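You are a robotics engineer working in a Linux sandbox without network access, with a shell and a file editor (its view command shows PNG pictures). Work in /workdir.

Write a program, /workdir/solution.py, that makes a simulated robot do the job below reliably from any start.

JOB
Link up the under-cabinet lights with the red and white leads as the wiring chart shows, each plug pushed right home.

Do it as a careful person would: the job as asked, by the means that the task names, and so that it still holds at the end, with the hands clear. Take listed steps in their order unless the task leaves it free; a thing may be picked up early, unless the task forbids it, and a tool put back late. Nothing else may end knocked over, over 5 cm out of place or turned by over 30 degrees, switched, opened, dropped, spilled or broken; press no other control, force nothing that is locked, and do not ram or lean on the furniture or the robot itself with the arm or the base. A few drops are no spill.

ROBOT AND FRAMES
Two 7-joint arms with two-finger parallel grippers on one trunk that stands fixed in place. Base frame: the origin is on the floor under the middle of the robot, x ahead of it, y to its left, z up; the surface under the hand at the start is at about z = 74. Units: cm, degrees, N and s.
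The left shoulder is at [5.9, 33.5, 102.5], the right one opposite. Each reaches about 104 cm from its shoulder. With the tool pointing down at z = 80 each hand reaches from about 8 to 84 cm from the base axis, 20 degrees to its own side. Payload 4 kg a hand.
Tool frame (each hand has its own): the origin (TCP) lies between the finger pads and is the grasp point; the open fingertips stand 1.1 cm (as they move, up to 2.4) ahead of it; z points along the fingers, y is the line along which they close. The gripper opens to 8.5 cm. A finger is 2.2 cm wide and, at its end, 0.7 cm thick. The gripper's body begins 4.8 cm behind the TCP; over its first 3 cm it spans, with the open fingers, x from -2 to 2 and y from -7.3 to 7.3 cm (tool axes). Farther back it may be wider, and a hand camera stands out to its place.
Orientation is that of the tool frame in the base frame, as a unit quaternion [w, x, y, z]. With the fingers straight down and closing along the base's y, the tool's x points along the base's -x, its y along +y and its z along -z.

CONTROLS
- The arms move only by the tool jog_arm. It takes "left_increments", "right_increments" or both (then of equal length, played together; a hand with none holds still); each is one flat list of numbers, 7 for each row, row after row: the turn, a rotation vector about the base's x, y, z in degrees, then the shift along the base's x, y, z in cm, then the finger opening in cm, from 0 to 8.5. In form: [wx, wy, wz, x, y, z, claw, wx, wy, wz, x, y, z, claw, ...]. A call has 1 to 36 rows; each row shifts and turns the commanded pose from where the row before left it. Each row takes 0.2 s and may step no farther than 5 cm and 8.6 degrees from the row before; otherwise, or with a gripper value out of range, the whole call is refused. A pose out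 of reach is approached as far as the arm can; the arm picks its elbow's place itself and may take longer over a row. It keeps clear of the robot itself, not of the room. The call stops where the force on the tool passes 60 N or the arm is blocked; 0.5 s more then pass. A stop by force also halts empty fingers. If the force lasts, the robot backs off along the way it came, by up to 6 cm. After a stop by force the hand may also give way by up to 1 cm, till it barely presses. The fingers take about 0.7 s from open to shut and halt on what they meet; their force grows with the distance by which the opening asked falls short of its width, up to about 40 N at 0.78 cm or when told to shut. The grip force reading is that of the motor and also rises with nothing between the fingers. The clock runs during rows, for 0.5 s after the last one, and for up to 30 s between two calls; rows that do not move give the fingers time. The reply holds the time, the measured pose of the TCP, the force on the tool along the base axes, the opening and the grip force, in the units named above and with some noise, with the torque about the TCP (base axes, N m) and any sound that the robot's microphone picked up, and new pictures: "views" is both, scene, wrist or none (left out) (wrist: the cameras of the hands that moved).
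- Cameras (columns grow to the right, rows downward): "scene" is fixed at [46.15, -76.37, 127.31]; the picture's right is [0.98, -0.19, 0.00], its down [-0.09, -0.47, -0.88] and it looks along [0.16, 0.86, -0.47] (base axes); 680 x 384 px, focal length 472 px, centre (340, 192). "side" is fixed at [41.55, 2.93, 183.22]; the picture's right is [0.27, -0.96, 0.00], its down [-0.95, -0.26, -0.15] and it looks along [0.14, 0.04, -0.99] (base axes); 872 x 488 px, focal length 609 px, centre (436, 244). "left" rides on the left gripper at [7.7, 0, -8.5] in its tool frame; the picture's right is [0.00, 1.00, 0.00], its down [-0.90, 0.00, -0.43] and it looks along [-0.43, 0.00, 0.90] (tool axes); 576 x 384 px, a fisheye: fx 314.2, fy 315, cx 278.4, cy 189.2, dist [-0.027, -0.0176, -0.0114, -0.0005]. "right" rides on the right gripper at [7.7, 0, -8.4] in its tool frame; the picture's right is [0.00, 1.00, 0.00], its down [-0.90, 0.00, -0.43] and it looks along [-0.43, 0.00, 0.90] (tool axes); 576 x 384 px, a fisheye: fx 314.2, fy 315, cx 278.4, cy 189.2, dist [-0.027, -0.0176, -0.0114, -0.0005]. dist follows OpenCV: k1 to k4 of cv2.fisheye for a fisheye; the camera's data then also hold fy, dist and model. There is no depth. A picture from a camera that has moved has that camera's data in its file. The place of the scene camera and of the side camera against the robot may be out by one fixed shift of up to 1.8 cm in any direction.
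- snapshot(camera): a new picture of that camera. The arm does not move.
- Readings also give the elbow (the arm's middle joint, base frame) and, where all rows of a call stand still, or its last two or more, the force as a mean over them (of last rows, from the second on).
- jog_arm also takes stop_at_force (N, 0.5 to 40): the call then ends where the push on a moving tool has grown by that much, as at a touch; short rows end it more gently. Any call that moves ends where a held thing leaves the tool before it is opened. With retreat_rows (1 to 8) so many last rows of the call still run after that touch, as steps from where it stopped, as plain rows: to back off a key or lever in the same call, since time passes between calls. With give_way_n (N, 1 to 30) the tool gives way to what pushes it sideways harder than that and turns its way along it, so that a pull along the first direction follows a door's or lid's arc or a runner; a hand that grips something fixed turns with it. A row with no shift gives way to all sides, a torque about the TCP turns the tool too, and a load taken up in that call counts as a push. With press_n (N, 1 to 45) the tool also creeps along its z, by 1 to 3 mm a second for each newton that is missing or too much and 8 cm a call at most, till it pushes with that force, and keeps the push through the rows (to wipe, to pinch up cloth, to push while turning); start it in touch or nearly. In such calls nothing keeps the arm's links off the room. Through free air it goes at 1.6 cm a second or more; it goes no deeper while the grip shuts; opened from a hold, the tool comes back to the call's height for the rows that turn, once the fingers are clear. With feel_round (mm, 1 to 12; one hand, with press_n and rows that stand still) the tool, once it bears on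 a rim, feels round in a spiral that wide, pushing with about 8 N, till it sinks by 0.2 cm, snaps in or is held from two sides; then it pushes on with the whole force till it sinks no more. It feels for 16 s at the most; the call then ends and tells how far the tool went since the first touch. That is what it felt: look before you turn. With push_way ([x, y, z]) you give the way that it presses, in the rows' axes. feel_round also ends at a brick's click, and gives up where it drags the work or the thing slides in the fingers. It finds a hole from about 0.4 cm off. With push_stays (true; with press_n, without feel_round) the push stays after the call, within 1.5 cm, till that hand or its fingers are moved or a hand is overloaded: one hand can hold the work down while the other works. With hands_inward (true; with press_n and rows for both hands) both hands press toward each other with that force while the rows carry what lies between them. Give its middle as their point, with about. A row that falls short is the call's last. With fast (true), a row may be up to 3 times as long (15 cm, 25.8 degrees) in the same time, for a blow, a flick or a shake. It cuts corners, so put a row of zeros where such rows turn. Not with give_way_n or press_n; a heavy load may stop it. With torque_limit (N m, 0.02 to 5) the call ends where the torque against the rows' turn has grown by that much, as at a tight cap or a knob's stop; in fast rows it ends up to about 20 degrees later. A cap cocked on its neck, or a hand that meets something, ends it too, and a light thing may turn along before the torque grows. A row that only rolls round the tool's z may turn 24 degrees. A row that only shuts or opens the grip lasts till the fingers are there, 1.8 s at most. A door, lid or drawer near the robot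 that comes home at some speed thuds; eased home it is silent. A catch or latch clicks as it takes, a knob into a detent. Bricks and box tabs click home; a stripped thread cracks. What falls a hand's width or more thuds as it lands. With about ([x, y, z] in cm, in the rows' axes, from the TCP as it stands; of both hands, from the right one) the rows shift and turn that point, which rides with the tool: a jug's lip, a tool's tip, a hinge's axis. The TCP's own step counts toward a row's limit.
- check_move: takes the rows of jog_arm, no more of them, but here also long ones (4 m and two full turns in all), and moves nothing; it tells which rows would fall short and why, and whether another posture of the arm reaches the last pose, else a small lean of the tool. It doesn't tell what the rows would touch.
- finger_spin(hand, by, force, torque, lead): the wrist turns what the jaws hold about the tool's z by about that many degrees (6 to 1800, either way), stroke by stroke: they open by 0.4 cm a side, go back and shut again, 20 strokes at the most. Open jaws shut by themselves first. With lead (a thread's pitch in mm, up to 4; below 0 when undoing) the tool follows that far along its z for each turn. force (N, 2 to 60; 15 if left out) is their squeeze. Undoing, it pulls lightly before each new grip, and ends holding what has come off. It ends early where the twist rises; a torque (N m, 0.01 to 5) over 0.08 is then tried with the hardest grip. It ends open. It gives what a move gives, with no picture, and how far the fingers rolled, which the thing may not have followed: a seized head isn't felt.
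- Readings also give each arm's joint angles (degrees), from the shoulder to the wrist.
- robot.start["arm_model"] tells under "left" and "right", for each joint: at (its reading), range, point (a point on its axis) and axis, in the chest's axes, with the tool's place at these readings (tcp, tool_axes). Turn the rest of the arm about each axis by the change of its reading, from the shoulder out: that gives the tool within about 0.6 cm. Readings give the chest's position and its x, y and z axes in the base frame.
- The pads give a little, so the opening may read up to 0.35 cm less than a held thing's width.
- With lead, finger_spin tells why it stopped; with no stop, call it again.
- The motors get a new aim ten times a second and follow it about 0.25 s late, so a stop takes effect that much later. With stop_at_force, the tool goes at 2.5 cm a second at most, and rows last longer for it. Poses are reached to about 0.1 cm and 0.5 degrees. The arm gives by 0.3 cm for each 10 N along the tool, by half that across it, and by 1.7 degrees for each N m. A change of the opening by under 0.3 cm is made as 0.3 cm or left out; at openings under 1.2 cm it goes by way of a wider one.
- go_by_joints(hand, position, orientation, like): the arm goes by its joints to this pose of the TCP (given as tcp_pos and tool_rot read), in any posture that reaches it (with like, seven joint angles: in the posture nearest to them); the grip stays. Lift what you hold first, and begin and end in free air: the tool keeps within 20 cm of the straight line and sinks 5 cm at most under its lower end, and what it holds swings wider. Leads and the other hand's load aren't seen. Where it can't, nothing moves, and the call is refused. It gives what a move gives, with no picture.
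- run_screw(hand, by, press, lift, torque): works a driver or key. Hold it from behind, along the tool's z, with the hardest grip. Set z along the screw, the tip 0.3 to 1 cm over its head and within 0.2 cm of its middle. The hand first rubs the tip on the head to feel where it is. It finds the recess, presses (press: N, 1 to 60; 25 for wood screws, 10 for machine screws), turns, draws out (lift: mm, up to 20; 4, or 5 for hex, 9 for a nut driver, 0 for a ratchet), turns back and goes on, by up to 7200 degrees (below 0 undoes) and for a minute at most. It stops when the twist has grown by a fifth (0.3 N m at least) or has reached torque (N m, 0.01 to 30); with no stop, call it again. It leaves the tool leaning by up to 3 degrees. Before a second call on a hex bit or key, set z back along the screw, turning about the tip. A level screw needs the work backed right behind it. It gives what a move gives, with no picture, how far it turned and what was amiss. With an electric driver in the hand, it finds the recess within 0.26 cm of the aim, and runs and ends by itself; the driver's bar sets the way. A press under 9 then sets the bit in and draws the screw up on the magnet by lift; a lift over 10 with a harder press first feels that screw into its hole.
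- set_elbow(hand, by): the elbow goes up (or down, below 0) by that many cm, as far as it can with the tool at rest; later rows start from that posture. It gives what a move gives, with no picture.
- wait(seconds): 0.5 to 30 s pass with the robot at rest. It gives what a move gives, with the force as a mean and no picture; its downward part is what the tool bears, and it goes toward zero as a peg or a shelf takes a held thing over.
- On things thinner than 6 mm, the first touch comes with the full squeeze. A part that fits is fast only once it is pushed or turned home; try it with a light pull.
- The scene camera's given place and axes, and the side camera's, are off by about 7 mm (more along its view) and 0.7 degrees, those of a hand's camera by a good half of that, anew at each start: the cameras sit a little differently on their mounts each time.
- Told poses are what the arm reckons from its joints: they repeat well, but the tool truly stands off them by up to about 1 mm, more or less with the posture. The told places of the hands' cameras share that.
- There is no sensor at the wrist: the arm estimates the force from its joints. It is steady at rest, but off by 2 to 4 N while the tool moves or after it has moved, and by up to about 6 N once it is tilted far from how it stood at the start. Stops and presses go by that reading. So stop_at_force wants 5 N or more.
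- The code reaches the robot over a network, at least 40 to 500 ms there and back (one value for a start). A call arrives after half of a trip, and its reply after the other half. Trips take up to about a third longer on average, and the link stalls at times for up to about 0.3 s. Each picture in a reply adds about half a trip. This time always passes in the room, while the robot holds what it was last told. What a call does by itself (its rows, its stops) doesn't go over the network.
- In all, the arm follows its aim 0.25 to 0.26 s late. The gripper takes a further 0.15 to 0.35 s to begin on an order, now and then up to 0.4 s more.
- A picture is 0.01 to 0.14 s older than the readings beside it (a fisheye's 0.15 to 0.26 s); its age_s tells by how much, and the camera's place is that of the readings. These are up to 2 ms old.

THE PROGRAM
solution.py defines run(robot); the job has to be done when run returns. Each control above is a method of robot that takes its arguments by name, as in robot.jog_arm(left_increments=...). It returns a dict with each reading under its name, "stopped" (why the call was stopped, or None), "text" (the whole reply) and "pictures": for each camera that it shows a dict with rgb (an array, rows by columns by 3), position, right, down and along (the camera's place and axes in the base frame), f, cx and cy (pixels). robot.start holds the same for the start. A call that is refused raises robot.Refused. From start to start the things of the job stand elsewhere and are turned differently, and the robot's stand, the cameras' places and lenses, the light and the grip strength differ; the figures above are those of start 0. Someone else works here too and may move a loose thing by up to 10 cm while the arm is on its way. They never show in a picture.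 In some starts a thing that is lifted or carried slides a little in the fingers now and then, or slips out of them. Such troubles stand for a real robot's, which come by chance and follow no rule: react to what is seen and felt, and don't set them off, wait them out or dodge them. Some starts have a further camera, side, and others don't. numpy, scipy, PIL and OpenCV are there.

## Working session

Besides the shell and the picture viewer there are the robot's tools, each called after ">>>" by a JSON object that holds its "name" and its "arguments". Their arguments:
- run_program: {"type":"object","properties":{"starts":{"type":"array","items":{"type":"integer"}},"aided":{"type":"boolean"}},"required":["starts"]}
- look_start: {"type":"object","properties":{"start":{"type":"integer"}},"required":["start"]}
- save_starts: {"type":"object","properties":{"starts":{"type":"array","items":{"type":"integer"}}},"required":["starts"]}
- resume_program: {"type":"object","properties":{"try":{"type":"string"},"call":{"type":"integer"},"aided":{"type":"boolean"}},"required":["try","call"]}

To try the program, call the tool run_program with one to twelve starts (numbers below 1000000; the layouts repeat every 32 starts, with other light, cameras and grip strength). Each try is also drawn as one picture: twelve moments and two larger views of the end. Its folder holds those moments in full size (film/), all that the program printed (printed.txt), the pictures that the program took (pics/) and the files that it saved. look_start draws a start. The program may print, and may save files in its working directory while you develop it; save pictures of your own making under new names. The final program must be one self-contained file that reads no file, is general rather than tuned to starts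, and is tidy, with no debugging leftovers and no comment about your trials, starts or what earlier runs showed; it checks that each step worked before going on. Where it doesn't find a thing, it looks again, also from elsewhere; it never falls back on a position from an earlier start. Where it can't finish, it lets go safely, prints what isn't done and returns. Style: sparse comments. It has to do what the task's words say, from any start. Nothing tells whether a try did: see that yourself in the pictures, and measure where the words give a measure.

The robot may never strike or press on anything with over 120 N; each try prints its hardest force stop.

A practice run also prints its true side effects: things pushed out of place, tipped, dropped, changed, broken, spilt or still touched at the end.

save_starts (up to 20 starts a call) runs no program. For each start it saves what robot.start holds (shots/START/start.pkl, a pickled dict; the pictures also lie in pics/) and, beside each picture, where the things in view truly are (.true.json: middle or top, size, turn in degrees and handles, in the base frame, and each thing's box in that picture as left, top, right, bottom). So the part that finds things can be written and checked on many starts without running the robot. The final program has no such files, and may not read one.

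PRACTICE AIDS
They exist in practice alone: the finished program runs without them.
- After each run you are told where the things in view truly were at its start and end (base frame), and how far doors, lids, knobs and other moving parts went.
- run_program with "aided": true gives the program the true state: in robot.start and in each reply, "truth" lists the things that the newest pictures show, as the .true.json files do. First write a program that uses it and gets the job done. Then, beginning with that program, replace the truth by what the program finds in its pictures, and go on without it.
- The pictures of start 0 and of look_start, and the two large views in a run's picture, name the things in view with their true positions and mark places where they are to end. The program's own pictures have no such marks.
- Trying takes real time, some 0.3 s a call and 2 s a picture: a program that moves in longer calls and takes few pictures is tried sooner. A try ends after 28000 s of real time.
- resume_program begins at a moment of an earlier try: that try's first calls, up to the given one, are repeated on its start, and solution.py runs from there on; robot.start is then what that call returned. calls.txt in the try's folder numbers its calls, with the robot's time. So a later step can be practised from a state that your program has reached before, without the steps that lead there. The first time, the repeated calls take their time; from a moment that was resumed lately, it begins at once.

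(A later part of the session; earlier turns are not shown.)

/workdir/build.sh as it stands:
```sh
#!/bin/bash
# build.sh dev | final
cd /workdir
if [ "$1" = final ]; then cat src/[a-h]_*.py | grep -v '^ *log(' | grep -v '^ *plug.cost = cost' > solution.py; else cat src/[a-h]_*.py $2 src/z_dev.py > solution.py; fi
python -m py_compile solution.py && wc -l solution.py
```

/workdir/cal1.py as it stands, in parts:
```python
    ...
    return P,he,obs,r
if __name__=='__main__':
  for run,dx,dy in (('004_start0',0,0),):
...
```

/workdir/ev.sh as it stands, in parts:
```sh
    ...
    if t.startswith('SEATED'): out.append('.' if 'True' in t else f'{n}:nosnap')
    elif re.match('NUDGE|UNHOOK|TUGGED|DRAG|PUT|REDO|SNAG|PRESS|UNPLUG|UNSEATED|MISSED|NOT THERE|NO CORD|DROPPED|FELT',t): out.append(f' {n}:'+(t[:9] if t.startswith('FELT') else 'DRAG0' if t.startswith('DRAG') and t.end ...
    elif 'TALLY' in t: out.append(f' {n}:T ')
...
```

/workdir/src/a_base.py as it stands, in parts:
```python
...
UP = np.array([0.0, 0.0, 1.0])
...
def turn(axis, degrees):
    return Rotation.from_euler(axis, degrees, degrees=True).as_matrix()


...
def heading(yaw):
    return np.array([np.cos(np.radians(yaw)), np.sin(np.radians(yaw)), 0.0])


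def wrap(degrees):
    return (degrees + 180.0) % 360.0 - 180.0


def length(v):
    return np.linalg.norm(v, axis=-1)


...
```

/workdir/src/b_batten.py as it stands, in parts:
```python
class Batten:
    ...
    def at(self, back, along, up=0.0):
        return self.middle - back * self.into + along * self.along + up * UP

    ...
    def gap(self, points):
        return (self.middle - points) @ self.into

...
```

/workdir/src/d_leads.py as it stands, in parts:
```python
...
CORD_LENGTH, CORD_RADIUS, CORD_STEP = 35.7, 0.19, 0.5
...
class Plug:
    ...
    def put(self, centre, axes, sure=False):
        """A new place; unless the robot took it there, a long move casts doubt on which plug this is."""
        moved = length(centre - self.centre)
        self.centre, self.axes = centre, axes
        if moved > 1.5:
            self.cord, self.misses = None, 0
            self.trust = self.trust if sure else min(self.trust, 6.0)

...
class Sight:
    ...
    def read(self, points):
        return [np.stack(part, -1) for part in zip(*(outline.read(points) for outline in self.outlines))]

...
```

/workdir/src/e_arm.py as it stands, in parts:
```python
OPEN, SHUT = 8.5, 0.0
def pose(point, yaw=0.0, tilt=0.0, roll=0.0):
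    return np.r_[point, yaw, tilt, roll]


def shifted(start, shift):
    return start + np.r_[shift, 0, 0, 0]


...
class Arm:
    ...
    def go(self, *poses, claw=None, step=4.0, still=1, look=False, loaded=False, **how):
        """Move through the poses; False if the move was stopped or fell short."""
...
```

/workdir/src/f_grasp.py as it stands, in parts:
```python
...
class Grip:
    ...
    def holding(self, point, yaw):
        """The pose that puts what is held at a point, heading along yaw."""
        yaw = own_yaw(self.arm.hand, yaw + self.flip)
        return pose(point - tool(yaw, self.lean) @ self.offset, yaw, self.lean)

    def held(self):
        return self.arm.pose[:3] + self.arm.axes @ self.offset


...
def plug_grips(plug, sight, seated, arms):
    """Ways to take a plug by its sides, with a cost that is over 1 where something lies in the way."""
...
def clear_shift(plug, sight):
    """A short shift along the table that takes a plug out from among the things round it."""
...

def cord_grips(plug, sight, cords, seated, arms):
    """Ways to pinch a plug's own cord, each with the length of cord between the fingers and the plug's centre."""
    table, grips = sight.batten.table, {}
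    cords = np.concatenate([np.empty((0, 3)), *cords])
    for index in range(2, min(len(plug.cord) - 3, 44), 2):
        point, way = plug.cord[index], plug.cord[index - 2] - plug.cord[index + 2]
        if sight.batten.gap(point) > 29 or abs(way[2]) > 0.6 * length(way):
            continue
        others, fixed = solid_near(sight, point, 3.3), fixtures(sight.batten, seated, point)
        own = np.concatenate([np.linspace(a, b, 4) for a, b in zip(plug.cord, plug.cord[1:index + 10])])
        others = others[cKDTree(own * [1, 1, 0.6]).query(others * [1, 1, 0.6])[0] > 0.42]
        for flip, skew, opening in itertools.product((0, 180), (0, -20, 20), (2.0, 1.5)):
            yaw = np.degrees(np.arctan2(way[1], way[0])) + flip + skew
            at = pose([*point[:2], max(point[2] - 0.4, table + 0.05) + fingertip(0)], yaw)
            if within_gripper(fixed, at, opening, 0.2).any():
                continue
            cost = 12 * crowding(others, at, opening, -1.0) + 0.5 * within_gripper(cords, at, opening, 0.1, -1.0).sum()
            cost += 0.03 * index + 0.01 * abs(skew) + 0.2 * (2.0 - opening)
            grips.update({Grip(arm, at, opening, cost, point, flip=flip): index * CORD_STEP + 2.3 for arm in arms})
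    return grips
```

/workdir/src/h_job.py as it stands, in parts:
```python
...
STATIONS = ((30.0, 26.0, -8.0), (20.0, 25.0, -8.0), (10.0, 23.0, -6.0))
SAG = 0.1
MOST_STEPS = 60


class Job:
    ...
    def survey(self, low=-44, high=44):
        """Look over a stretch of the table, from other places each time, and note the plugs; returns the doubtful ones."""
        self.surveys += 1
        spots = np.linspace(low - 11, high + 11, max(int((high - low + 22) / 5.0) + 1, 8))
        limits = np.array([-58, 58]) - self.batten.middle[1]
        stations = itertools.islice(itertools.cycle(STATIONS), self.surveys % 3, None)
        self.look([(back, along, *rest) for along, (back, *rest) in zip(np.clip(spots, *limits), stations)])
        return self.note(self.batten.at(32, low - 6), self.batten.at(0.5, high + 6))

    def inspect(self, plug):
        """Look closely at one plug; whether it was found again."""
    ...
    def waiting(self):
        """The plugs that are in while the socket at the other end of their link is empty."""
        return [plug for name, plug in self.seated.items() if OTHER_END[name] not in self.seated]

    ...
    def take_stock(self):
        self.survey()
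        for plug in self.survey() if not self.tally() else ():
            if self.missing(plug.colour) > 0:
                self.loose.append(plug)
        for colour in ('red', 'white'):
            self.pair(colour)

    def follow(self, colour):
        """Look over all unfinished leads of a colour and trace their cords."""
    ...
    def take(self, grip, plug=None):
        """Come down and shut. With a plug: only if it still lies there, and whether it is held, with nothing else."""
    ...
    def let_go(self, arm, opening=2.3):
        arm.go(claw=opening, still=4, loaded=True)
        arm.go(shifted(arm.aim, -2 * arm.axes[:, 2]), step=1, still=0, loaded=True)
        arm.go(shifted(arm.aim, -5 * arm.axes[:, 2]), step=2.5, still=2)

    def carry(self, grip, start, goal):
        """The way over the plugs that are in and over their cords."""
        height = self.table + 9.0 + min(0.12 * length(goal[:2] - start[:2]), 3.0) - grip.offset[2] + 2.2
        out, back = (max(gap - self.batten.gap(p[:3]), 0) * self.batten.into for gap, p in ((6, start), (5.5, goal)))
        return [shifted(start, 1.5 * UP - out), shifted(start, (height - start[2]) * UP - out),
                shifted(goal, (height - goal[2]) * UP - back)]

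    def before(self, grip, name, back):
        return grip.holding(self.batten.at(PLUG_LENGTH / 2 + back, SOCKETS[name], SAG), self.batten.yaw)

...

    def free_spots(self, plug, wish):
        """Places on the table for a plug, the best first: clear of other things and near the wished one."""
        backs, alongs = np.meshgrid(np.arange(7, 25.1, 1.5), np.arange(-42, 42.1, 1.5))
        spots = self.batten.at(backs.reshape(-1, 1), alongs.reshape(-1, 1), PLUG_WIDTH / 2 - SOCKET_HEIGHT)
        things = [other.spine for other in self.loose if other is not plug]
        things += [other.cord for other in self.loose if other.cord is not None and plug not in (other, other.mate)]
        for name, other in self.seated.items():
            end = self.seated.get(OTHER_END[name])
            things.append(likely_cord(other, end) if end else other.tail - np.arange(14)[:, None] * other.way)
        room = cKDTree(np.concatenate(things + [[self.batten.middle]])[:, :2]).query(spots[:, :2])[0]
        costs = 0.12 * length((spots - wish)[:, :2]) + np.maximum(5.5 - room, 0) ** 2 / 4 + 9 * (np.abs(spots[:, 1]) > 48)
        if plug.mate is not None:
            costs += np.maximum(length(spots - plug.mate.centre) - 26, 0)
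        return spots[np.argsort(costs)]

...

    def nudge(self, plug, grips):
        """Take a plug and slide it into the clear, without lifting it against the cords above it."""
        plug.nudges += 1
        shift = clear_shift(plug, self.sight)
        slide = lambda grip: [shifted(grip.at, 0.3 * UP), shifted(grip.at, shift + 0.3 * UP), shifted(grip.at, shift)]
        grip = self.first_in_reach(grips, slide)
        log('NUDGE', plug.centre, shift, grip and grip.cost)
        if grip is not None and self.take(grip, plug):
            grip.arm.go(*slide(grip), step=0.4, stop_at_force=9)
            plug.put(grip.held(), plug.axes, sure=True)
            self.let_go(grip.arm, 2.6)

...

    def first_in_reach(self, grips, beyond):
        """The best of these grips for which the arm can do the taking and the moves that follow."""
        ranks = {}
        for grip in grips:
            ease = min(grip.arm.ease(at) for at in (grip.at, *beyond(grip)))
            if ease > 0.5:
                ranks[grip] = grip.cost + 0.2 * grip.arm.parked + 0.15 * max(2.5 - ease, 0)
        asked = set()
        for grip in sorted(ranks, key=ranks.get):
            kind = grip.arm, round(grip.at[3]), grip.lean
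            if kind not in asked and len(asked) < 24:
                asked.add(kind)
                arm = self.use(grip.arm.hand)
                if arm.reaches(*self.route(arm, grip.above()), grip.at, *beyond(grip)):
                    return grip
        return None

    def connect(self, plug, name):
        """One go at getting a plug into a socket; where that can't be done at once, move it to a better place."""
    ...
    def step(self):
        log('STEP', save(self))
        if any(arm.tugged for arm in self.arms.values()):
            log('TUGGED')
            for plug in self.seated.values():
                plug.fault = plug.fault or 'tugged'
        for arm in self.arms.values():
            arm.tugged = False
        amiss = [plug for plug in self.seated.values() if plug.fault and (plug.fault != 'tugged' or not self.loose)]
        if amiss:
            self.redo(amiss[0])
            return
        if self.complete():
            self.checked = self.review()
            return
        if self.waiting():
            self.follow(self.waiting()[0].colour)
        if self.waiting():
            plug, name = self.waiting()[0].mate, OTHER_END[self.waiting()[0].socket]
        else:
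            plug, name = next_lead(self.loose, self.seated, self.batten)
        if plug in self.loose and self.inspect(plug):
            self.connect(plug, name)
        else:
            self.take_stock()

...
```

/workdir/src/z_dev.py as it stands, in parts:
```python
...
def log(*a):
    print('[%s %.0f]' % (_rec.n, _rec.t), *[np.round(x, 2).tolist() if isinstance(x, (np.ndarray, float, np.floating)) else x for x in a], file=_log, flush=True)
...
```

```bash
cd /workdir && cat > /tmp/e4.py <<'P'
def edit(p, *pairs):
    s=open(p).read()
    for a,b in pairs:
        if isinstance(a,tuple):
            i=s.index(a[0]); j=s.index(a[1],i); s=s[:i]+b+s[j:]
        else:
            assert s.count(a)==1,(a,s.count(a)); s=s.replace(a,b)
    open(p,'w').write(s)
if __name__=='__main__':
  edit('src/f_grasp.py',
  (('def cord_grips','        if sight.batten.gap(point) > 29'),'''def cord_grips(cord, sight, cords, seated, arms):
    """Ways to pinch a cord near its beginning, each with the length of cord up to the fingers."""
    table, grips = sight.batten.table, {}
    cords = np.concatenate([np.empty((0, 3)), *cords])
    for index in range(2, min(len(cord) - 3, 44), 2):
        point, way = cord[index], cord[index - 2] - cord[index + 2]
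'''),
  ('zip(plug.cord, plug.cord[1:index + 10])','zip(cord, cord[1:index + 10])'),
  ('index * CORD_STEP + 2.3 for','index * CORD_STEP for'))
  edit('src/h_job.py',
  ('np.arange(7, 25.1, 1.5)','np.arange(7, 20.6, 1.5)'),
  ('''        things = [other.spine for other in self.loose if other is not plug]
        things += [other.cord for other in self.loose if other.cord is not None and plug not in (other, other.mate)]
''','''        things = [other.spine for other in self.loose if other is not plug] + self.other_cords(plug)
'''),
  ('''    def free_spots(self''','''    def other_cords(self, plug):
        return [other.cord for other in self.loose if other.cord is not None and plug not in (other, other.mate)]

    def free_spots(self'''),
  (('    def nudge(self','    def first_in_reach'),'''    def nudge(self, plug, grip, way):
        """Take a plug and slide it into the clear, without lifting it against the cords above it."""
        plug.nudges += 1
        log('NUDGE', plug.centre, way[-1][:3] - grip.at[:3], grip.cost)
        if self.take(grip, plug):
            grip.arm.go(*way, step=0.4, stop_at_force=9)
            plug.put(grip.held(), plug.axes, sure=True)
            self.let_go(grip.arm, 2.6)

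    def pinches(self, plug, cord):
        return cord_grips(cord, self.sight, self.other_cords(plug), self.seated.values(), self.arms.values())

    def haul(self, grips, way):
        """Pinch a cord and take it along a way; whether that could be done."""
        grip = self.first_in_reach(grips, way)
        log('HAUL', grip and grip.cost, grip and way(grip)[-1])
        if grip is None or not self.take(grip):
            return False
        grip.arm.go(*way(grip), step=0.5, stop_at_force=10)
        self.let_go(grip.arm, 2.0)
        return True

    def drag(self, plug, trails):
        """Move a plug into the clear by its own cord: along the table, or the next time lifted."""
        plug.drags, plug.misses = plug.drags + 1, 0
        way = heading(plug.yaw)
        shifts = (self.free_spots(plug, plug.centre - 5 * way) - plug.centre) * [1, 1, 0]
        fitting = (length(shifts) > 3.5) & (-shifts @ way > 0.45 * length(shifts))
        shift = shifts[fitting][0] if fitting.any() else -4 * way

        def pull(grip):
            trail = trails[grip] + length(plug.centre - plug.tail)
            end = plug.centre + shift * (1 + trail / length(shift))
            if plug.mate.socket:
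                out = end - plug.mate.tail
                end = plug.mate.tail + out * np.clip((CORD_LENGTH - trails[grip] - LOOP) / length(out), 0.6, 1)
            end += max(self.batten.gap(end) - 26, 0) * self.batten.into
            goal = grip.holding(np.r_[end[:2], self.table + 0.8], np.degrees(np.arctan2(-shift[1], -shift[0])))
            goal[3] = grip.at[3] + np.clip(wrap(goal[3] - grip.at[3]), -30, 30)
            lift = 0.8 if plug.drags % 2 else min(trail + 1, 9)
            back = shifted(grip.at, lift * UP - 2.5 * heading(grip.at[3] - grip.flip))
            return [shifted(grip.at, 0.6 * UP), back, shifted(goal, max(lift, 2) * UP - 0.4 * lift * shift / length(shift)), goal]

        log('DRAG', plug.centre, shift)
        if self.haul(trails, pull):
            plug.put(plug.centre + shift, plug.axes, sure=True)

    def reel_in(self, end):
        """Swing a cord in toward the batten, to bring into view the plug on its far end, which may hang off the table."""
        def swing(grip):
            out = (grip.at[:3] - end.tail) * [1, 1, 0]
            bearing = np.degrees(np.arccos(np.clip((self.batten.gap(end.tail) - 11) / length(out), -0.9, 0.9)))
            angle = (self.batten.yaw - np.copysign(bearing, end.centre[1])) % 360 - np.degrees(np.arctan2(out[1], out[0])) % 360
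            return [shifted(grip.at, 0.9 * turn('z', part * angle) @ out - out + lift * UP) + pose(np.zeros(3), part * angle)
                    for part, lift in ((0, 3), (0.3, 6), (0.7, 6), (1, 4), (1, 1.5))]

        log('REEL', end.centre, end.cord[:41][-1])
        self.haul(self.pinches(end, end.cord[:41][::-1]), swing)

    def free(self, plug, grips):
        """Get a crowded plug clear, by its body or by its cord, whichever is easier to get at and less tried."""
        shift = clear_shift(plug, self.sight)
        slide = lambda grip: [shifted(grip.at, 0.3 * UP), shifted(grip.at, shift + 0.3 * UP), shifted(grip.at, shift)]
        grip = self.first_in_reach(grips, slide)
        by_body = np.inf if grip is None else grip.cost + plug.nudges
        if by_body > 1.2:
            self.follow(plug.colour)
            if plug not in self.loose:
                return
            trails = {} if plug.cord is None else self.pinches(plug, plug.cord)
            by_cord = min((pinch.cost for pinch in trails), default=np.inf) + plug.drags + 0.8
            log('by body', by_body, 'by cord', by_cord)
            if by_cord <= by_body:
                self.drag(plug, trails)
                return
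        self.nudge(plug, grip, slide(grip))

    def search(self, plug):
        """Look everywhere for a plug that wasn't found; if it still can't be seen, move its cord."""
        if plug in self.loose:
            plug.misses += 1
        self.take_stock()
        for end in self.loose + self.waiting():
            if end.cord is not None and (end.mate.colour is None or end.mate is plug and plug.misses > 1):
                self.reel_in(end)
                self.take_stock()
                break

'''),
  ('''            self.connect(plug, name)
        else:
            self.take_stock()''','''            self.connect(plug, name)
        else:
            self.search(plug)'''),
  ('SAG = 0.1\n','SAG = 0.1\n# The length of cord that a turn back takes up; a tighter one springs open and flings the plug.\nLOOP = 9.0\n'))
P
python /tmp/e4.py && sed -i "s/'NUDGE|UNHOOK/'REEL|NUDGE|UNHOOK/" ev.sh && ./build.sh dev && grep -n "STEP" runs/018_start79/log.txt | tail -5;  grep -n "STEP" runs/018_start81/log.txt | sed -n 8,12p
```

```text
1415 solution.py
457:[312 992] STEP 
527:[366 1159] STEP 
553:[384 1212] STEP 
597:[414 1301] STEP 
662:[465 1466] STEP 
295:[203 539] STEP 
356:[241 639] STEP 
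468:[325 858] STEP 
530:[364 965] STEP 
604:[420 1122] STEP 
```

```bash
cd /workdir && cat > tweak.py <<'E'


def tweak(job, name, n):
    if name == '018_start79' and n == 414:
        job.survey(-44, -20); plug = job.loose[0]; job.inspect(plug)
        grip = job.first_in_reach(plug_grips(plug, job.sight, job.seated.values(), job.arms.values()), lambda g: [g.holding(np.array([34, -35, 75.5]), 180)])
        job.take(grip, plug); arm = grip.arm
        arm.go(shifted(arm.aim, 1.5 * UP), grip.holding(np.array([34, -35, 75.5]), 180), step=1, stop_at_force=10)
        job.let_go(arm, 3); log('HUNG')
        insert = Job.insert
        def slip(self, grip, name):
            Job.insert = insert
            way = self.carry(grip, grip.arm.aim, self.before(grip, name, 1.8))
            grip.arm.go(way[0], way[1], (way[1] + way[2]) / 2, step=1.5, stop_at_force=12)
            grip.arm.go(claw=3, still=4); grip.arm.go(claw=SHUT, still=4); log('SLIPPED')
            return False
        Job.insert = slip
    return 20
E
cat tweak.py resume.py > /tmp/extra.py; ./build.sh dev /tmp/extra.py
```

```text
1465 solution.py
```

>>> {"name": "resume_program", "arguments": {"try": "018_start79", "call": 414}}

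```text
start 79: the program ran to its end; ended at 2080 s after 259 calls; force stops 0; side effects: none; picture: runs/019_start79/film.png
truly, at the start (base frame, cm): link lead middle [46.0, 27.5, 74.2]; barrel plug middle [56.9, 30.3, 74.6], turned -88.0 degrees; barrel plug middle [57.0, 25.6, 74.6], turned -85.0 degrees; link lead middle [53.4, 20.8, 74.2]; barrel plug middle [63.3, 26.2, 74.6], turned -70.0 degrees; barrel plug middle [64.6, 21.6, 74.6], turned -74.0 degrees; link lead middle [52.1, 7.7, 74.3]; barrel plug middle [60.1, 15.4, 74.6], turned -58.0 degrees; barrel plug middle [62.7, 11.4, 74.6], turned -61.0 degrees; link lead middle [53.9, 2.6, 74.3]; barrel plug middle [65.1, 4.0, 74.6], turned -95.0 degrees; barrel plug middle [64.5, -0.7, 74.6], turned -96.0 degrees; link lead middle [51.8, -5.2, 74.2]; barrel plug middle [62.4, -8.5, 74.6], turned -120.0 degrees; barrel plug middle [60.1, -12.7, 74.6], turned -120.0 degrees; link lead middle [54.2, -23.5, 74.3]
truly, at the end (base frame, cm): link lead middle [60.6, 32.1, 76.2]; barrel plug middle [71.3, 34.5, 78.1], turned -90.0 degrees; barrel plug middle [71.3, 28.8, 78.1], turned -90.0 degrees; link lead middle [60.6, 22.3, 76.1]; barrel plug middle [71.4, 25.2, 78.1], turned -90.0 degrees; barrel plug middle [71.4, 20.0, 78.1], turned -90.0 degrees; link lead middle [63.7, 2.3, 76.8]; barrel plug middle [71.4, 16.4, 78.1], turned -90.0 degrees; barrel plug middle [71.4, -11.8, 78.1], turned -90.0 degrees; link lead middle [61.1, 2.7, 76.0]; barrel plug middle [71.4, 9.8, 78.1], turned -90.0 degrees; barrel plug middle [71.4, -4.6, 78.1], turned -90.0 degrees; link lead middle [60.8, -3.2, 75.9]; barrel plug middle [71.4, 1.8, 78.1], turned -90.0 degrees; barrel plug middle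 [71.4, -8.2, 78.1], turned -90.0 degrees; link lead middle [60.9, -21.4, 76.1]
checked True
```

```bash
cd /workdir; grep -v "trace\| go \[\|SIGHT" runs/019_start79/log.txt | cut -c1-230 | head -60; grep -A12 "REEL" runs/019_start79/log.txt | grep " go " | cut -c1-200 | head -9
```

```text
[0 0] RESUMED 018_start79 414
[10 1330] found [('w', 41.18, -44.47, 0.65, 166.8, 0.07)] gone 1 loose 1  doubtful []
[15 1344] found [('w', 41.21, -44.52, 0.65, 165.54, 0.04)] gone 0 loose 1  doubtful []
[16 1344] TAKE right [41.21, -44.52, 76.68, -14.46, 7.0, 0.0] open 2.6 cost 0.0 lean 7 flip 180 
[24 1368] HUNG
[24 1368] STEP 
[32 1390] found [] gone 1 loose 0 TALLY doubtful []
[56 1459] found [] gone 0 loose 0 TALLY doubtful []
[81 1532] found [] gone 0 loose 0 TALLY doubtful []
[81 1532] pairs []
[81 1532] pairs [(71.3, -33.5, None, 99)]
[106 1608] found [] gone 0 loose 0 TALLY doubtful []
[131 1682] found [] gone 0 loose 0 TALLY doubtful []
[131 1682] pairs []
[131 1682] pairs [(71.3, -33.5, None, 99)]
[131 1682] REEL [71.27, -33.48, 78.04] [49.47, -36.68, 76.48]
[133 1689] HAUL 0.06 [62.32, -17.96, 80.0, -69.92, 0.0, 0.0]
[133 1689] TAKE right [50.47, -36.57, 78.5, 6.34, 0.0, 0.0] open 2.0 cost 0.06 lean 0 flip 180 
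[166 1788] found [('w', 49.56, -20.22, 0.65, -169.95, 0.03)] gone 0 loose 1  doubtful []
[166 1788] pairs []
[166 1788] pairs [(49.6, -20.2, 1, 99), (71.3, -33.5, 0, 99)]
[166 1788] STEP 
[175 1816] found [('w', 49.55, -20.24, 0.65, -168.72, 0.04)] gone 0 loose 1  doubtful []
[175 1816] pairs [(49.6, -20.2, 1, 99), (71.3, -33.5, 0, 99)]
[180 1830] found [('w', 49.57, -20.2, 0.65, -166.47, 0.04)] gone 0 loose 1  doubtful []
[180 1830] CONNECT splitter 4 [49.57, -20.2, 74.59] -166.47 0.0 best 0.0 
[181 1830] TAKE right [50.15, -20.06, 76.68, -166.47, 7.0, 0.0] open 2.6 cost 0.0 lean 7 flip 0 
[188 1858] SLIPPED
[188 1858] DROPPED
[191 1864] STEP 
[199 1889] found [('w', 56.12, -21.49, 0.65, -178.24, 0.03)] gone 1 loose 1  doubtful []
[199 1889] pairs [(56.1, -21.5, 1, 99), (71.3, -33.5, 0, 99)]
[204 1903] found [('w', 56.12, -21.5, 0.65, -177.83, 0.03)] gone 0 loose 1  doubtful []
[204 1903] CONNECT splitter 4 [56.12, -21.5, 74.59] -177.83 0.0 best 0.05 
[205 1903] TAKE right [56.72, -21.72, 76.9, -177.83, 7.0, 0.0] open 2.4 cost 0.08 lean 7 flip 0 slide
[211 1932] carried
[213 1938] pushed 18 0.22
[214 1941] pushed 30 -0.14
[217 1948] SEATED splitter 4 True
[217 1948] STEP 
[233 1991] OUT [0.1, 0.07, 0.07, 0.05, 0.02, -0.08, -0.03, 0.02, 0.05, 0.05, -0.0, -0.0, -0.03, -0.0]
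[258 2064] found [] gone 0 loose 0  doubtful []
[258 2064] WIRING [('driver OUT', 'sensor IN', 99), ('sensor OUT', 'dimmer IN', 99), ('dimmer OUT', 'splitter IN', 99), ('splitter 1', 'light A', 33), ('splitter 2', 'light B', 33), ('splitter 3', 'light C', 84), ('splitter 4', 'l
[132 1689] left go [50.0, 45.0, 94.94, 0.0, 0.0, 0.0] off [-0.02, 0.01, 0.03, 0.11, -0.23, 0.0] F [-1.0, 0.6, 0.7] w 8.52  
[134 1692] right go [50.47, -36.57, 85.5, 6.34, 0.0, 0.0] off [0.06, -0.01, 0.07, 0.08, 0.13, 0.22] F [-2.1, -1.4, 1.4] w 1.99  
[135 1693] right go [50.47, -36.57, 84.0, 6.34, 0.0, 0.0] off [-0.04, -0.01, -0.11, 0.08, 0.13, 0.22] F [-0.4, -0.3, 2.0] w 1.99  
[136 1697] right go [50.47, -36.57, 78.5, 6.34, 0.0, 0.0] off [-0.02, -0.0, -0.07, 0.08, 0.13, 0.22] F [-1.8, -1.2, 1.7] w 1.99 {'stop_at_force': 10} 
[137 1700] right go [50.47, -36.57, 78.5, 6.34, 0.0, 0.0] off [-0.01, -0.04, -0.06, -0.03, -0.01, -0.11] F [-3.0, -0.3, 2.5] w 0.24  
[139 1714] right go [62.32, -17.96, 80.0, -69.92, 0.0, 0.0] off [0.04, -0.04, -0.01, 0.03, -0.03, -0.16] F [-1.9, -0.9, -0.1] w 0.24 {'stop_at_force': 10} 
[140 1716] right go [62.32, -17.96, 80.0, -69.92, 0.0, 0.0] off [0.05, -0.03, 0.02, 0.03, -0.03, -0.16] F [-1.9, -0.9, -0.1] w 2.04  
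[141 1717] right go [62.32, -17.95, 82.0, -69.92, 0.0, 0.0] off [0.06, -0.05, 0.0, 0.03, -0.03, -0.16] F [-1.7, -0.5, 0.3] w 2.04  
[142 1719] right go [62.34, -17.95, 87.0, -69.92, 0.0, 0.0] off [0.0, -0.05, 0.05, 0.03, -0.03, -0.16] F [-2.7, 0.6, 0.8] w 2.04  
```

```bash
cd /workdir && sed -i 's/self.batten.at(32, low - 6)/self.batten.at(33, low - 6)/' src/h_job.py && ./build.sh dev && cp -r src old/src020
```

```text
1415 solution.py
```

>>> {"name": "run_program", "arguments": {"starts": [83,84,86,87,90,95,96,99,111,113]}}

```text
start 83: the program ran to its end; ended at 1898 s after 782 calls; force stops 0; side effects: none; picture: runs/020_start83/film.png
truly, at the start (base frame, cm): link lead middle [49.9, 39.8, 74.2]; barrel plug middle [60.6, 43.1, 74.6], turned -85.0 degrees; barrel plug middle [61.0, 38.3, 74.6], turned -85.0 degrees; link lead middle [57.1, 26.2, 74.2]; barrel plug middle [68.3, 26.8, 74.6], turned -99.0 degrees; barrel plug middle [67.5, 22.1, 74.6], turned -99.0 degrees; link lead middle [50.3, 7.2, 74.3]; barrel plug middle [58.6, 14.9, 74.6], turned -59.0 degrees; barrel plug middle [61.0, 10.6, 74.7], turned -58.0 degrees; link lead middle [56.1, 6.4, 74.2]; barrel plug middle [67.2, 7.0, 74.6], turned -98.0 degrees; barrel plug middle [66.5, 2.3, 74.6], turned -98.0 degrees; link lead middle [46.5, -1.6, 74.2]; barrel plug middle [57.8, -2.1, 74.6], turned -104.0 degrees; barrel plug middle [56.4, -6.7, 74.6], turned -106.0 degrees; link lead middle [56.7, -11.2, 74.2]
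truly, at the end (base frame, cm): link lead middle [61.9, 29.1, 75.9]; barrel plug middle [71.4, 34.5, 78.1], turned -90.0 degrees; barrel plug middle [71.4, 28.8, 78.1], turned -90.0 degrees; link lead middle [60.6, 22.4, 76.1]; barrel plug middle [71.4, 25.2, 78.1], turned -90.0 degrees; barrel plug middle [71.4, 20.0, 78.1], turned -90.0 degrees; link lead middle [63.7, 2.1, 76.7]; barrel plug middle [71.4, 16.4, 78.1], turned -90.0 degrees; barrel plug middle [71.4, -11.8, 78.1], turned -90.0 degrees; link lead middle [61.4, -1.3, 76.0]; barrel plug middle [71.4, 1.8, 78.1], turned -90.0 degrees; barrel plug middle [71.4, -8.2, 78.1], turned -90.0 degrees; link lead middle [61.3, 1.6, 76.3]; barrel plug middle [71.4, 9.8, 78.1], turned -90.0 degrees; barrel plug middle [71.4, -4.6, 78.1], turned -90.0 degrees; link lead middle [60.8, -20.5, 76.0]
All seven leads are plugged in as the chart shows.

start 84: the program ran to its end; ended at 1704 s after 649 calls; force stops 0; side effects: none; picture: runs/020_start84/film.png
truly, at the start (base frame, cm): link lead middle [55.6, 35.5, 74.4]; barrel plug middle [63.9, 43.6, 74.6], turned -58.0 degrees; barrel plug middle [65.8, 39.0, 74.6], turned -59.0 degrees; link lead middle [55.1, 32.4, 74.4]; barrel plug middle [66.3, 30.5, 74.7], turned -108.0 degrees; barrel plug middle [64.2, 26.3, 74.6], turned -109.0 degrees; link lead middle [47.4, 8.8, 74.3]; barrel plug middle [58.5, 8.3, 74.6], turned -105.0 degrees; barrel plug middle [57.3, 3.6, 74.7], turned -105.0 degrees; link lead middle [55.9, 3.0, 74.2]; barrel plug middle [67.0, 2.0, 74.6], turned -107.0 degrees; barrel plug middle [65.6, -2.5, 74.6], turned -108.0 degrees; link lead middle [52.0, -14.2, 74.3]; barrel plug middle [62.3, -9.6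, 74.6], turned -75.0 degrees; barrel plug middle [62.6, -12.1, 74.6], turned -68.0 degrees; link lead middle [55.1, -19.5, 74.3]
truly, at the end (base frame, cm): link lead middle [60.6, 31.4, 76.1]; barrel plug middle [71.4, 34.5, 78.1], turned -90.0 degrees; barrel plug middle [71.4, 28.8, 78.1], turned -90.0 degrees; link lead middle [60.6, 22.4, 76.1]; barrel plug middle [71.4, 25.2, 78.1], turned -90.0 degrees; barrel plug middle [71.4, 20.0, 78.1], turned -90.0 degrees; link lead middle [63.6, 2.4, 77.0]; barrel plug middle [71.4, 16.4, 78.1], turned -90.0 degrees; barrel plug middle [71.4, -11.8, 78.1], turned -90.0 degrees; link lead middle [61.1, 2.4, 75.9]; barrel plug middle [71.4, 9.8, 78.1], turned -90.0 degrees; barrel plug middle [71.4, -4.6, 78.1], turned -90.0 degrees; link lead middle [61.2, -5.4, 76.1]; barrel plug middle [71.4, 1.8, 78.1], turned -90.0 degrees; barrel plug middle [71.4, -8.2, 78.1], turned -90.0 degrees; link lead middle [61.9, -16.8, 76.3]
All seven leads are plugged in as the chart shows.

start 86: the program ran to its end; ended at 3173 s after 1243 calls; force stops 0; side effects: none; picture: runs/020_start86/film.png
truly, at the start (base frame, cm): link lead middle [52.8, 49.5, 74.2]; barrel plug middle [63.7, 47.0, 74.6], turned -115.0 degrees; barrel plug middle [61.7, 42.7, 74.6], turned -115.0 degrees; link lead middle [48.8, 33.9, 74.2]; barrel plug middle [59.8, 36.0, 74.6], turned -91.0 degrees; barrel plug middle [59.7, 31.2, 74.6], turned -91.0 degrees; link lead middle [54.7, 28.5, 74.2]; barrel plug middle [66.3, 28.5, 74.6], turned -116.0 degrees; barrel plug middle [64.2, 24.2, 74.6], turned -116.0 degrees; link lead middle [53.4, 12.9, 74.2]; barrel plug middle [64.5, 12.2, 74.6], turned -106.0 degrees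; barrel plug middle [63.2, 7.5, 74.6], turned -106.0 degrees; link lead middle [51.5, -2.2, 74.2]; barrel plug middle [61.7, 2.9, 74.6], turned -73.0 degrees; barrel plug middle [62.5, -1.5, 74.6], turned -77.0 degrees; link lead middle [52.5, -7.9, 74.4]
truly, at the end (base frame, cm): link lead middle [60.6, 41.5, 76.1]; barrel plug middle [71.4, 44.5, 78.1], turned -90.0 degrees; barrel plug middle [71.4, 38.8, 78.1], turned -90.0 degrees; link lead middle [60.7, 32.9, 76.1]; barrel plug middle [71.4, 35.2, 78.1], turned -90.0 degrees; barrel plug middle [71.4, 30.0, 78.1], turned -90.0 degrees; link lead middle [63.7, 12.2, 77.0]; barrel plug middle [71.4, 26.4, 78.1], turned -89.0 degrees; barrel plug middle [71.3, -1.7, 78.1], turned -92.0 degrees; link lead middle [61.1, 12.7, 76.0]; barrel plug middle [71.4, 19.8, 78.1], turned -90.0 degrees; barrel plug middle [71.4, 5.4, 78.1], turned -90.0 degrees; link lead middle [60.8, 6.7, 76.0]; barrel plug middle [71.4, 11.8, 78.1], turned -90.0 degrees; barrel plug middle [71.4, 1.8, 78.1], turned -90.0 degrees; link lead middle [60.8, -10.3, 76.0]
Not done: the right plug is not home in driver OUT, sensor IN, sensor OUT, dimmer IN, dimmer OUT, splitter 2

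start 87: the program ran to its end; ended at 2281 s after 818 calls; force stops 0; side effects: none; picture: runs/020_start87/film.png
truly, at the start (base frame, cm): link lead middle [47.6, 27.1, 74.2]; barrel plug middle [58.0, 31.4, 74.6], turned -80.0 degrees; barrel plug middle [58.8, 26.6, 74.6], turned -80.0 degrees; link lead middle [51.6, 19.6, 74.2]; barrel plug middle [62.6, 21.7, 74.6], turned -92.0 degrees; barrel plug middle [62.5, 16.9, 74.6], turned -92.0 degrees; link lead middle [48.5, 3.5, 74.4]; barrel plug middle [57.4, 10.3, 74.6], turned -65.0 degrees; barrel plug middle [59.5, 6.0, 74.7], turned -64.0 degrees; link lead middle [52.9, 1.3, 74.2]; barrel plug middle [64.2, 0.7, 74.6], turned -107.0 degrees; barrel plug middle [62.8, -3.9, 74.6], turned -105.0 degrees; link lead middle [51.1, -14.1, 74.2]; barrel plug middle [60.7, -8.2, 74.6], turned -71.0 degrees; barrel plug middle [62.2, -12.8, 74.6], turned -71.0 degrees; link lead middle [54.4, -28.6, 74.2]
truly, at the end (base frame, cm): link lead middle [60.6, 26.5, 76.1]; barrel plug middle [71.4, 29.5, 78.1], turned -90.0 degrees; barrel plug middle [71.4, 23.8, 78.1], turned -90.0 degrees; link lead middle [60.6, 17.4, 76.1]; barrel plug middle [71.4, 20.2, 78.1], turned -90.0 degrees; barrel plug middle [71.4, 15.0, 78.1], turned -90.0 degrees; link lead middle [63.6, -2.7, 77.1]; barrel plug middle [71.4, 11.4, 78.1], turned -89.0 degrees; barrel plug middle [71.4, -16.8, 78.1], turned -90.0 degrees; link lead middle [61.2, -7.0, 76.3]; barrel plug middle [71.4, -3.2, 78.1], turned -90.0 degrees; barrel plug middle [71.4, -13.2, 78.1], turned -90.0 degrees; link lead middle [61.2, -3.7, 76.2]; barrel plug middle [71.4, 4.8, 78.1], turned -90.0 degrees; barrel plug middle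 [71.4, -9.6, 78.0], turned -90.0 degrees; link lead middle [60.8, -25.5, 76.0]
All seven leads are plugged in as the chart shows.

start 90: the program ran to its end; ended at 1098 s after 401 calls; force stops 0; side effects: none; picture: runs/020_start90/film.png
truly, at the start (base frame, cm): link lead middle [55.5, 33.3, 74.2]; barrel plug middle [64.3, 40.2, 74.6], turned -64.0 degrees; barrel plug middle [66.4, 35.8, 74.6], turned -65.0 degrees; link lead middle [46.9, 24.9, 74.2]; barrel plug middle [58.1, 26.2, 74.6], turned -96.0 degrees; barrel plug middle [57.6, 21.4, 74.6], turned -96.0 degrees; link lead middle [49.7, 14.5, 74.3]; barrel plug middle [61.0, 13.7, 74.6], turned -107.0 degrees; barrel plug middle [59.1, 8.3, 74.7], turned -108.0 degrees; link lead middle [56.6, 8.1, 74.2]; barrel plug middle [67.3, 11.6, 74.6], turned -87.0 degrees; barrel plug middle [67.7, 6.8, 74.6], turned -86.0 degrees; link lead middle [56.2, -9.5, 74.2]; barrel plug middle [66.4, -4.8, 74.6], turned -77.0 degrees; barrel plug middle [67.4, -9.5, 74.6], turned -77.0 degrees; link lead middle [44.8, -19.6, 74.2]
truly, at the end (base frame, cm): link lead middle [60.6, 31.4, 76.1]; barrel plug middle [71.4, 34.5, 78.1], turned -90.0 degrees; barrel plug middle [71.4, 28.8, 78.1], turned -90.0 degrees; link lead middle [60.7, 22.9, 76.1]; barrel plug middle [71.4, 25.2, 78.1], turned -90.0 degrees; barrel plug middle [71.4, 20.0, 78.1], turned -90.0 degrees; link lead middle [63.7, 2.4, 76.9]; barrel plug middle [71.4, 16.4, 78.1], turned -89.0 degrees; barrel plug middle [71.3, -11.8, 78.1], turned -91.0 degrees; link lead middle [61.1, 2.4, 76.0]; barrel plug middle [71.3, 9.8, 78.0], turned -90.0 degrees; barrel plug middle [71.4, -4.6, 78.1], turned -90.0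 degrees; link lead middle [60.8, -3.3, 76.0]; barrel plug middle [71.4, 1.8, 78.1], turned -90.0 degrees; barrel plug middle [71.3, -8.2, 78.1], turned -90.0 degrees; link lead middle [60.8, -20.3, 76.0]
All seven leads are plugged in as the chart shows.

start 95: the program ran to its end; ended at 1945 s after 710 calls; force stops 0; side effects: none; picture: runs/020_start95/film.png
truly, at the start (base frame, cm): link lead middle [45.9, 32.1, 74.2]; barrel plug middle [55.3, 38.1, 74.6], turned -70.0 degrees; barrel plug middle [57.0, 33.6, 74.6], turned -70.0 degrees; link lead middle [54.2, 17.8, 74.4]; barrel plug middle [62.7, 25.2, 74.6], turned -60.0 degrees; barrel plug middle [64.5, 21.5, 74.6], turned -57.0 degrees; link lead middle [55.1, 14.9, 74.3]; barrel plug middle [67.0, 16.4, 74.6], turned -92.0 degrees; barrel plug middle [64.9, 11.8, 74.6], turned -88.0 degrees; link lead middle [52.0, 1.7, 74.2]; barrel plug middle [63.2, 2.0, 74.6], turned -101.0 degrees; barrel plug middle [62.3, -2.7, 74.6], turned -101.0 degrees; link lead middle [54.7, -7.4, 74.2]; barrel plug middle [65.9, -8.5, 74.6], turned -108.0 degrees; barrel plug middle [64.4, -13.0, 74.6], turned -108.0 degrees; link lead middle [54.5, -22.0, 74.2]
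truly, at the end (base frame, cm): link lead middle [60.6, 31.4, 76.1]; barrel plug middle [71.4, 34.5, 78.1], turned -90.0 degrees; barrel plug middle [71.4, 28.8, 78.1], turned -90.0 degrees; link lead middle [63.0, 17.5, 76.7]; barrel plug middle [71.4, 25.2, 78.1], turned -90.0 degrees; barrel plug middle [71.4, 20.0, 78.1], turned -90.0 degrees; link lead middle [63.8, 2.8, 77.0]; barrel plug middle [71.4, 16.4, 78.1], turned -90.0 degrees; barrel plug middle [71.4, -11.8, 78.1], turned -90.0 degrees; link lead middle [61.1, 2.5, 76.0]; barrel plug middle [71.4, 9.8, 78.1], turned -90.0 degrees; barrel plug middle [71.4, -4.6, 78.1], turned -90.0 degrees; link lead middle [60.8, -3.1, 76.0]; barrel plug middle [71.4, 1.8, 78.1], turned -90.0 degrees; barrel plug middle [71.4, -8.2, 78.1], turned -90.0 degrees; link lead middle [60.8, -20.3, 76.0]
All seven leads are plugged in as the chart shows.

start 96: the program ran to its end; ended at 1524 s after 587 calls; force stops 0; side effects: none; picture: runs/020_start96/film.png
truly, at the start (base frame, cm): link lead middle [55.8, 36.6, 74.2]; barrel plug middle [65.6, 42.0, 74.6], turned -73.0 degrees; barrel plug middle [66.9, 37.4, 74.6], turned -73.0 degrees; link lead middle [48.8, 34.3, 74.4]; barrel plug middle [59.6, 31.7, 74.7], turned -118.0 degrees; barrel plug middle [57.5, 27.1, 74.6], turned -113.0 degrees; link lead middle [47.3, 20.5, 74.2]; barrel plug middle [58.1, 17.6, 74.6], turned -118.0 degrees; barrel plug middle [55.9, 13.3, 74.6], turned -118.0 degrees; link lead middle [52.2, 12.1, 74.3]; barrel plug middle [63.2, 12.5, 74.6], turned -99.0 degrees; barrel plug middle [62.5, 7.7, 74.6], turned -99.0 degrees; link lead middle [55.7, 1.9, 74.2]; barrel plug middle [66.5, -1.2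, 74.6], turned -118.0 degrees; barrel plug middle [64.3, -5.4, 74.6], turned -118.0 degrees; link lead middle [54.6, -12.1, 74.2]
truly, at the end (base frame, cm): link lead middle [60.6, 36.4, 76.1]; barrel plug middle [71.3, 39.5, 78.1], turned -90.0 degrees; barrel plug middle [71.4, 33.8, 78.1], turned -90.0 degrees; link lead middle [60.6, 27.9, 76.1]; barrel plug middle [71.3, 30.2, 78.1], turned -90.0 degrees; barrel plug middle [71.4, 25.0, 78.1], turned -90.0 degrees; link lead middle [63.7, 7.4, 76.9]; barrel plug middle [71.4, 21.4, 78.1], turned -89.0 degrees; barrel plug middle [71.4, -6.8, 78.1], turned -90.0 degrees; link lead middle [61.1, 7.6, 75.9]; barrel plug middle [71.4, 14.8, 78.1], turned -90.0 degrees; barrel plug middle [71.4, 0.4, 78.1], turned -90.0 degrees; link lead middle [60.7, 1.3, 76.4]; barrel plug middle [71.4, 6.8, 78.1], turned -90.0 degrees; barrel plug middle [71.3, -3.2, 78.2], turned -90.0 degrees; link lead middle [60.8, -15.3, 76.0]
All seven leads are plugged in as the chart shows.

start 99: the program ran to its end; ended at 1801 s after 598 calls; force stops 0; side effects: none; picture: runs/020_start99/film.png
truly, at the start (base frame, cm): link lead middle [54.5, 40.2, 74.2]; barrel plug middle [65.2, 36.8, 74.6], turned -120.0 degrees; barrel plug middle [62.7, 32.6, 74.6], turned -120.0 degrees; link lead middle [54.5, 28.9, 74.2]; barrel plug middle [65.6, 27.6, 74.6], turned -109.0 degrees; barrel plug middle [64.0, 23.1, 74.6], turned -109.0 degrees; link lead middle [53.8, 14.2, 74.2]; barrel plug middle [64.9, 15.9, 74.6], turned -94.0 degrees; barrel plug middle [64.6, 11.1, 74.6], turned -94.0 degrees; link lead middle [57.5, 2.2, 74.2]; barrel plug middle [68.5, 4.2, 74.6], turned -92.0 degrees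; barrel plug middle [68.4, -0.6, 74.6], turned -92.0 degrees; link lead middle [54.7, -8.9, 74.4]; barrel plug middle [65.1, -4.4, 74.6], turned -78.0 degrees; barrel plug middle [65.9, -9.2, 74.7], turned -79.0 degrees; link lead middle [55.9, -12.6, 74.2]
truly, at the end (base frame, cm): link lead middle [60.6, 31.4, 76.2]; barrel plug middle [71.4, 34.5, 78.1], turned -90.0 degrees; barrel plug middle [71.4, 28.8, 78.1], turned -90.0 degrees; link lead middle [60.6, 22.3, 76.1]; barrel plug middle [71.4, 25.2, 78.1], turned -90.0 degrees; barrel plug middle [71.4, 20.0, 78.1], turned -90.0 degrees; link lead middle [63.7, 2.3, 76.7]; barrel plug middle [71.4, 16.4, 78.1], turned -89.0 degrees; barrel plug middle [71.4, -11.8, 78.1], turned -90.0 degrees; link lead middle [61.0, 2.7, 76.2]; barrel plug middle [71.4, 9.8, 78.1], turned -90.0 degrees; barrel plug middle [71.4, -4.6, 78.1], turned -90.0 degrees; link lead middle [60.8, -3.3, 75.8]; barrel plug middle [71.4, 1.8, 78.1], turned -90.0 degrees; barrel plug middle [71.4, -8.2, 78.1], turned -90.0 degrees; link lead middle [60.8, -20.5, 76.1]
All seven leads are plugged in as the chart shows.

start 111: the program ran to its end; ended at 2277 s after 971 calls; force stops 0; side effects: none; picture: runs/020_start111/film.png
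truly, at the start (base frame, cm): link lead middle [46.0, 27.5, 74.2]; barrel plug middle [56.9, 30.3, 74.6], turned -88.0 degrees; barrel plug middle [57.0, 25.6, 74.6], turned -85.0 degrees; link lead middle [53.4, 20.8, 74.2]; barrel plug middle [63.3, 26.2, 74.6], turned -70.0 degrees; barrel plug middle [64.6, 21.6, 74.6], turned -74.0 degrees; link lead middle [52.1, 7.7, 74.3]; barrel plug middle [60.1, 15.4, 74.6], turned -58.0 degrees; barrel plug middle [62.7, 11.4, 74.6], turned -61.0 degrees; link lead middle [53.9, 2.6, 74.3]; barrel plug middle [65.1, 4.0, 74.6], turned -95.0 degrees; barrel plug middle [64.5, -0.7, 74.6], turned -96.0 degrees; link lead middle [51.8, -5.2, 74.2]; barrel plug middle [62.4, -8.5, 74.6], turned -120.0 degrees; barrel plug middle [60.1, -12.7, 74.6], turned -120.0 degrees; link lead middle [54.2, -23.5, 74.3]
truly, at the end (base frame, cm): link lead middle [60.6, 32.1, 76.1]; barrel plug middle [71.4, 34.5, 78.1], turned -90.0 degrees; barrel plug middle [71.3, 28.8, 78.1], turned -90.0 degrees; link lead middle [60.6, 22.9, 76.1]; barrel plug middle [71.4, 25.2, 78.1], turned -90.0 degrees; barrel plug middle [71.4, 20.0, 78.1], turned -90.0 degrees; link lead middle [63.7, 2.3, 77.0]; barrel plug middle [71.4, 16.4, 78.1], turned -90.0 degrees; barrel plug middle [71.4, -11.8, 78.1], turned -90.0 degrees; link lead middle [61.1, 3.3, 76.1]; barrel plug middle [71.4, 9.8, 78.1], turned -90.0 degrees; barrel plug middle [71.4, -4.6, 78.1], turned -90.0 degrees; link lead middle [60.8, -3.4, 76.0]; barrel plug middle [71.4, 1.8, 78.1], turned -90.0 degrees; barrel plug middle [71.4, -8.2, 78.1], turned -90.0 degrees; link lead middle [60.8, -20.5, 76.0]
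All seven leads are plugged in as the chart shows.

start 113: the program ran to its end; ended at 1997 s after 750 calls; force stops 0; side effects: none; picture: runs/020_start113/film.png
truly, at the start (base frame, cm): link lead middle [56.2, 31.2, 74.2]; barrel plug middle [67.1, 34.0, 74.6], turned -88.0 degrees; barrel plug middle [67.3, 29.2, 74.6], turned -88.0 degrees; link lead middle [57.2, 13.3, 74.2]; barrel plug middle [67.6, 17.2, 74.6], turned -82.0 degrees; barrel plug middle [68.3, 12.5, 74.6], turned -82.0 degrees; link lead middle [54.7, 0.8, 74.2]; barrel plug middle [65.1, 4.8, 74.6], turned -81.0 degrees; barrel plug middle [65.9, 0.0, 74.6], turned -81.0 degrees; link lead middle [54.0, -12.4, 74.2]; barrel plug middle [63.4, -6.4, 74.6], turned -70.0 degrees; barrel plug middle [65.1, -10.9, 74.6], turned -70.0 degrees; link lead middle [50.9, -22.7, 74.4]; barrel plug middle [62.1, -19.9, 74.6], turned -89.0 degrees; barrel plug middle [61.5, -24.7, 74.6], turned -89.0 degrees; link lead middle [50.0, -28.7, 74.3]
truly, at the end (base frame, cm): link lead middle [61.5, 19.8, 76.1]; barrel plug middle [71.4, 24.5, 78.1], turned -89.0 degrees; barrel plug middle [71.4, 18.8, 78.1], turned -90.0 degrees; link lead middle [60.6, 12.4, 76.1]; barrel plug middle [71.3, 15.2, 78.1], turned -90.0 degrees; barrel plug middle [71.4, 10.0, 78.1], turned -90.0 degrees; link lead middle [63.7, -7.6, 77.4]; barrel plug middle [71.4, 6.4, 78.1], turned -89.0 degrees; barrel plug middle [71.4, -21.8, 78.1], turned -90.0 degrees; link lead middle [61.2, -6.8, 76.1]; barrel plug middle [71.3, -0.1, 78.1], turned -92.0 degrees; barrel plug middle [71.4, -14.5, 78.1], turned -91.0 degrees; link lead middle [61.2, -15.5, 76.4]; barrel plug middle [71.4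, -8.2, 78.1], turned -90.0 degrees; barrel plug middle [71.4, -18.2, 78.1], turned -33.0 degrees; link lead middle [62.0, -26.7, 76.2]
All seven leads are plugged in as the chart shows.
```

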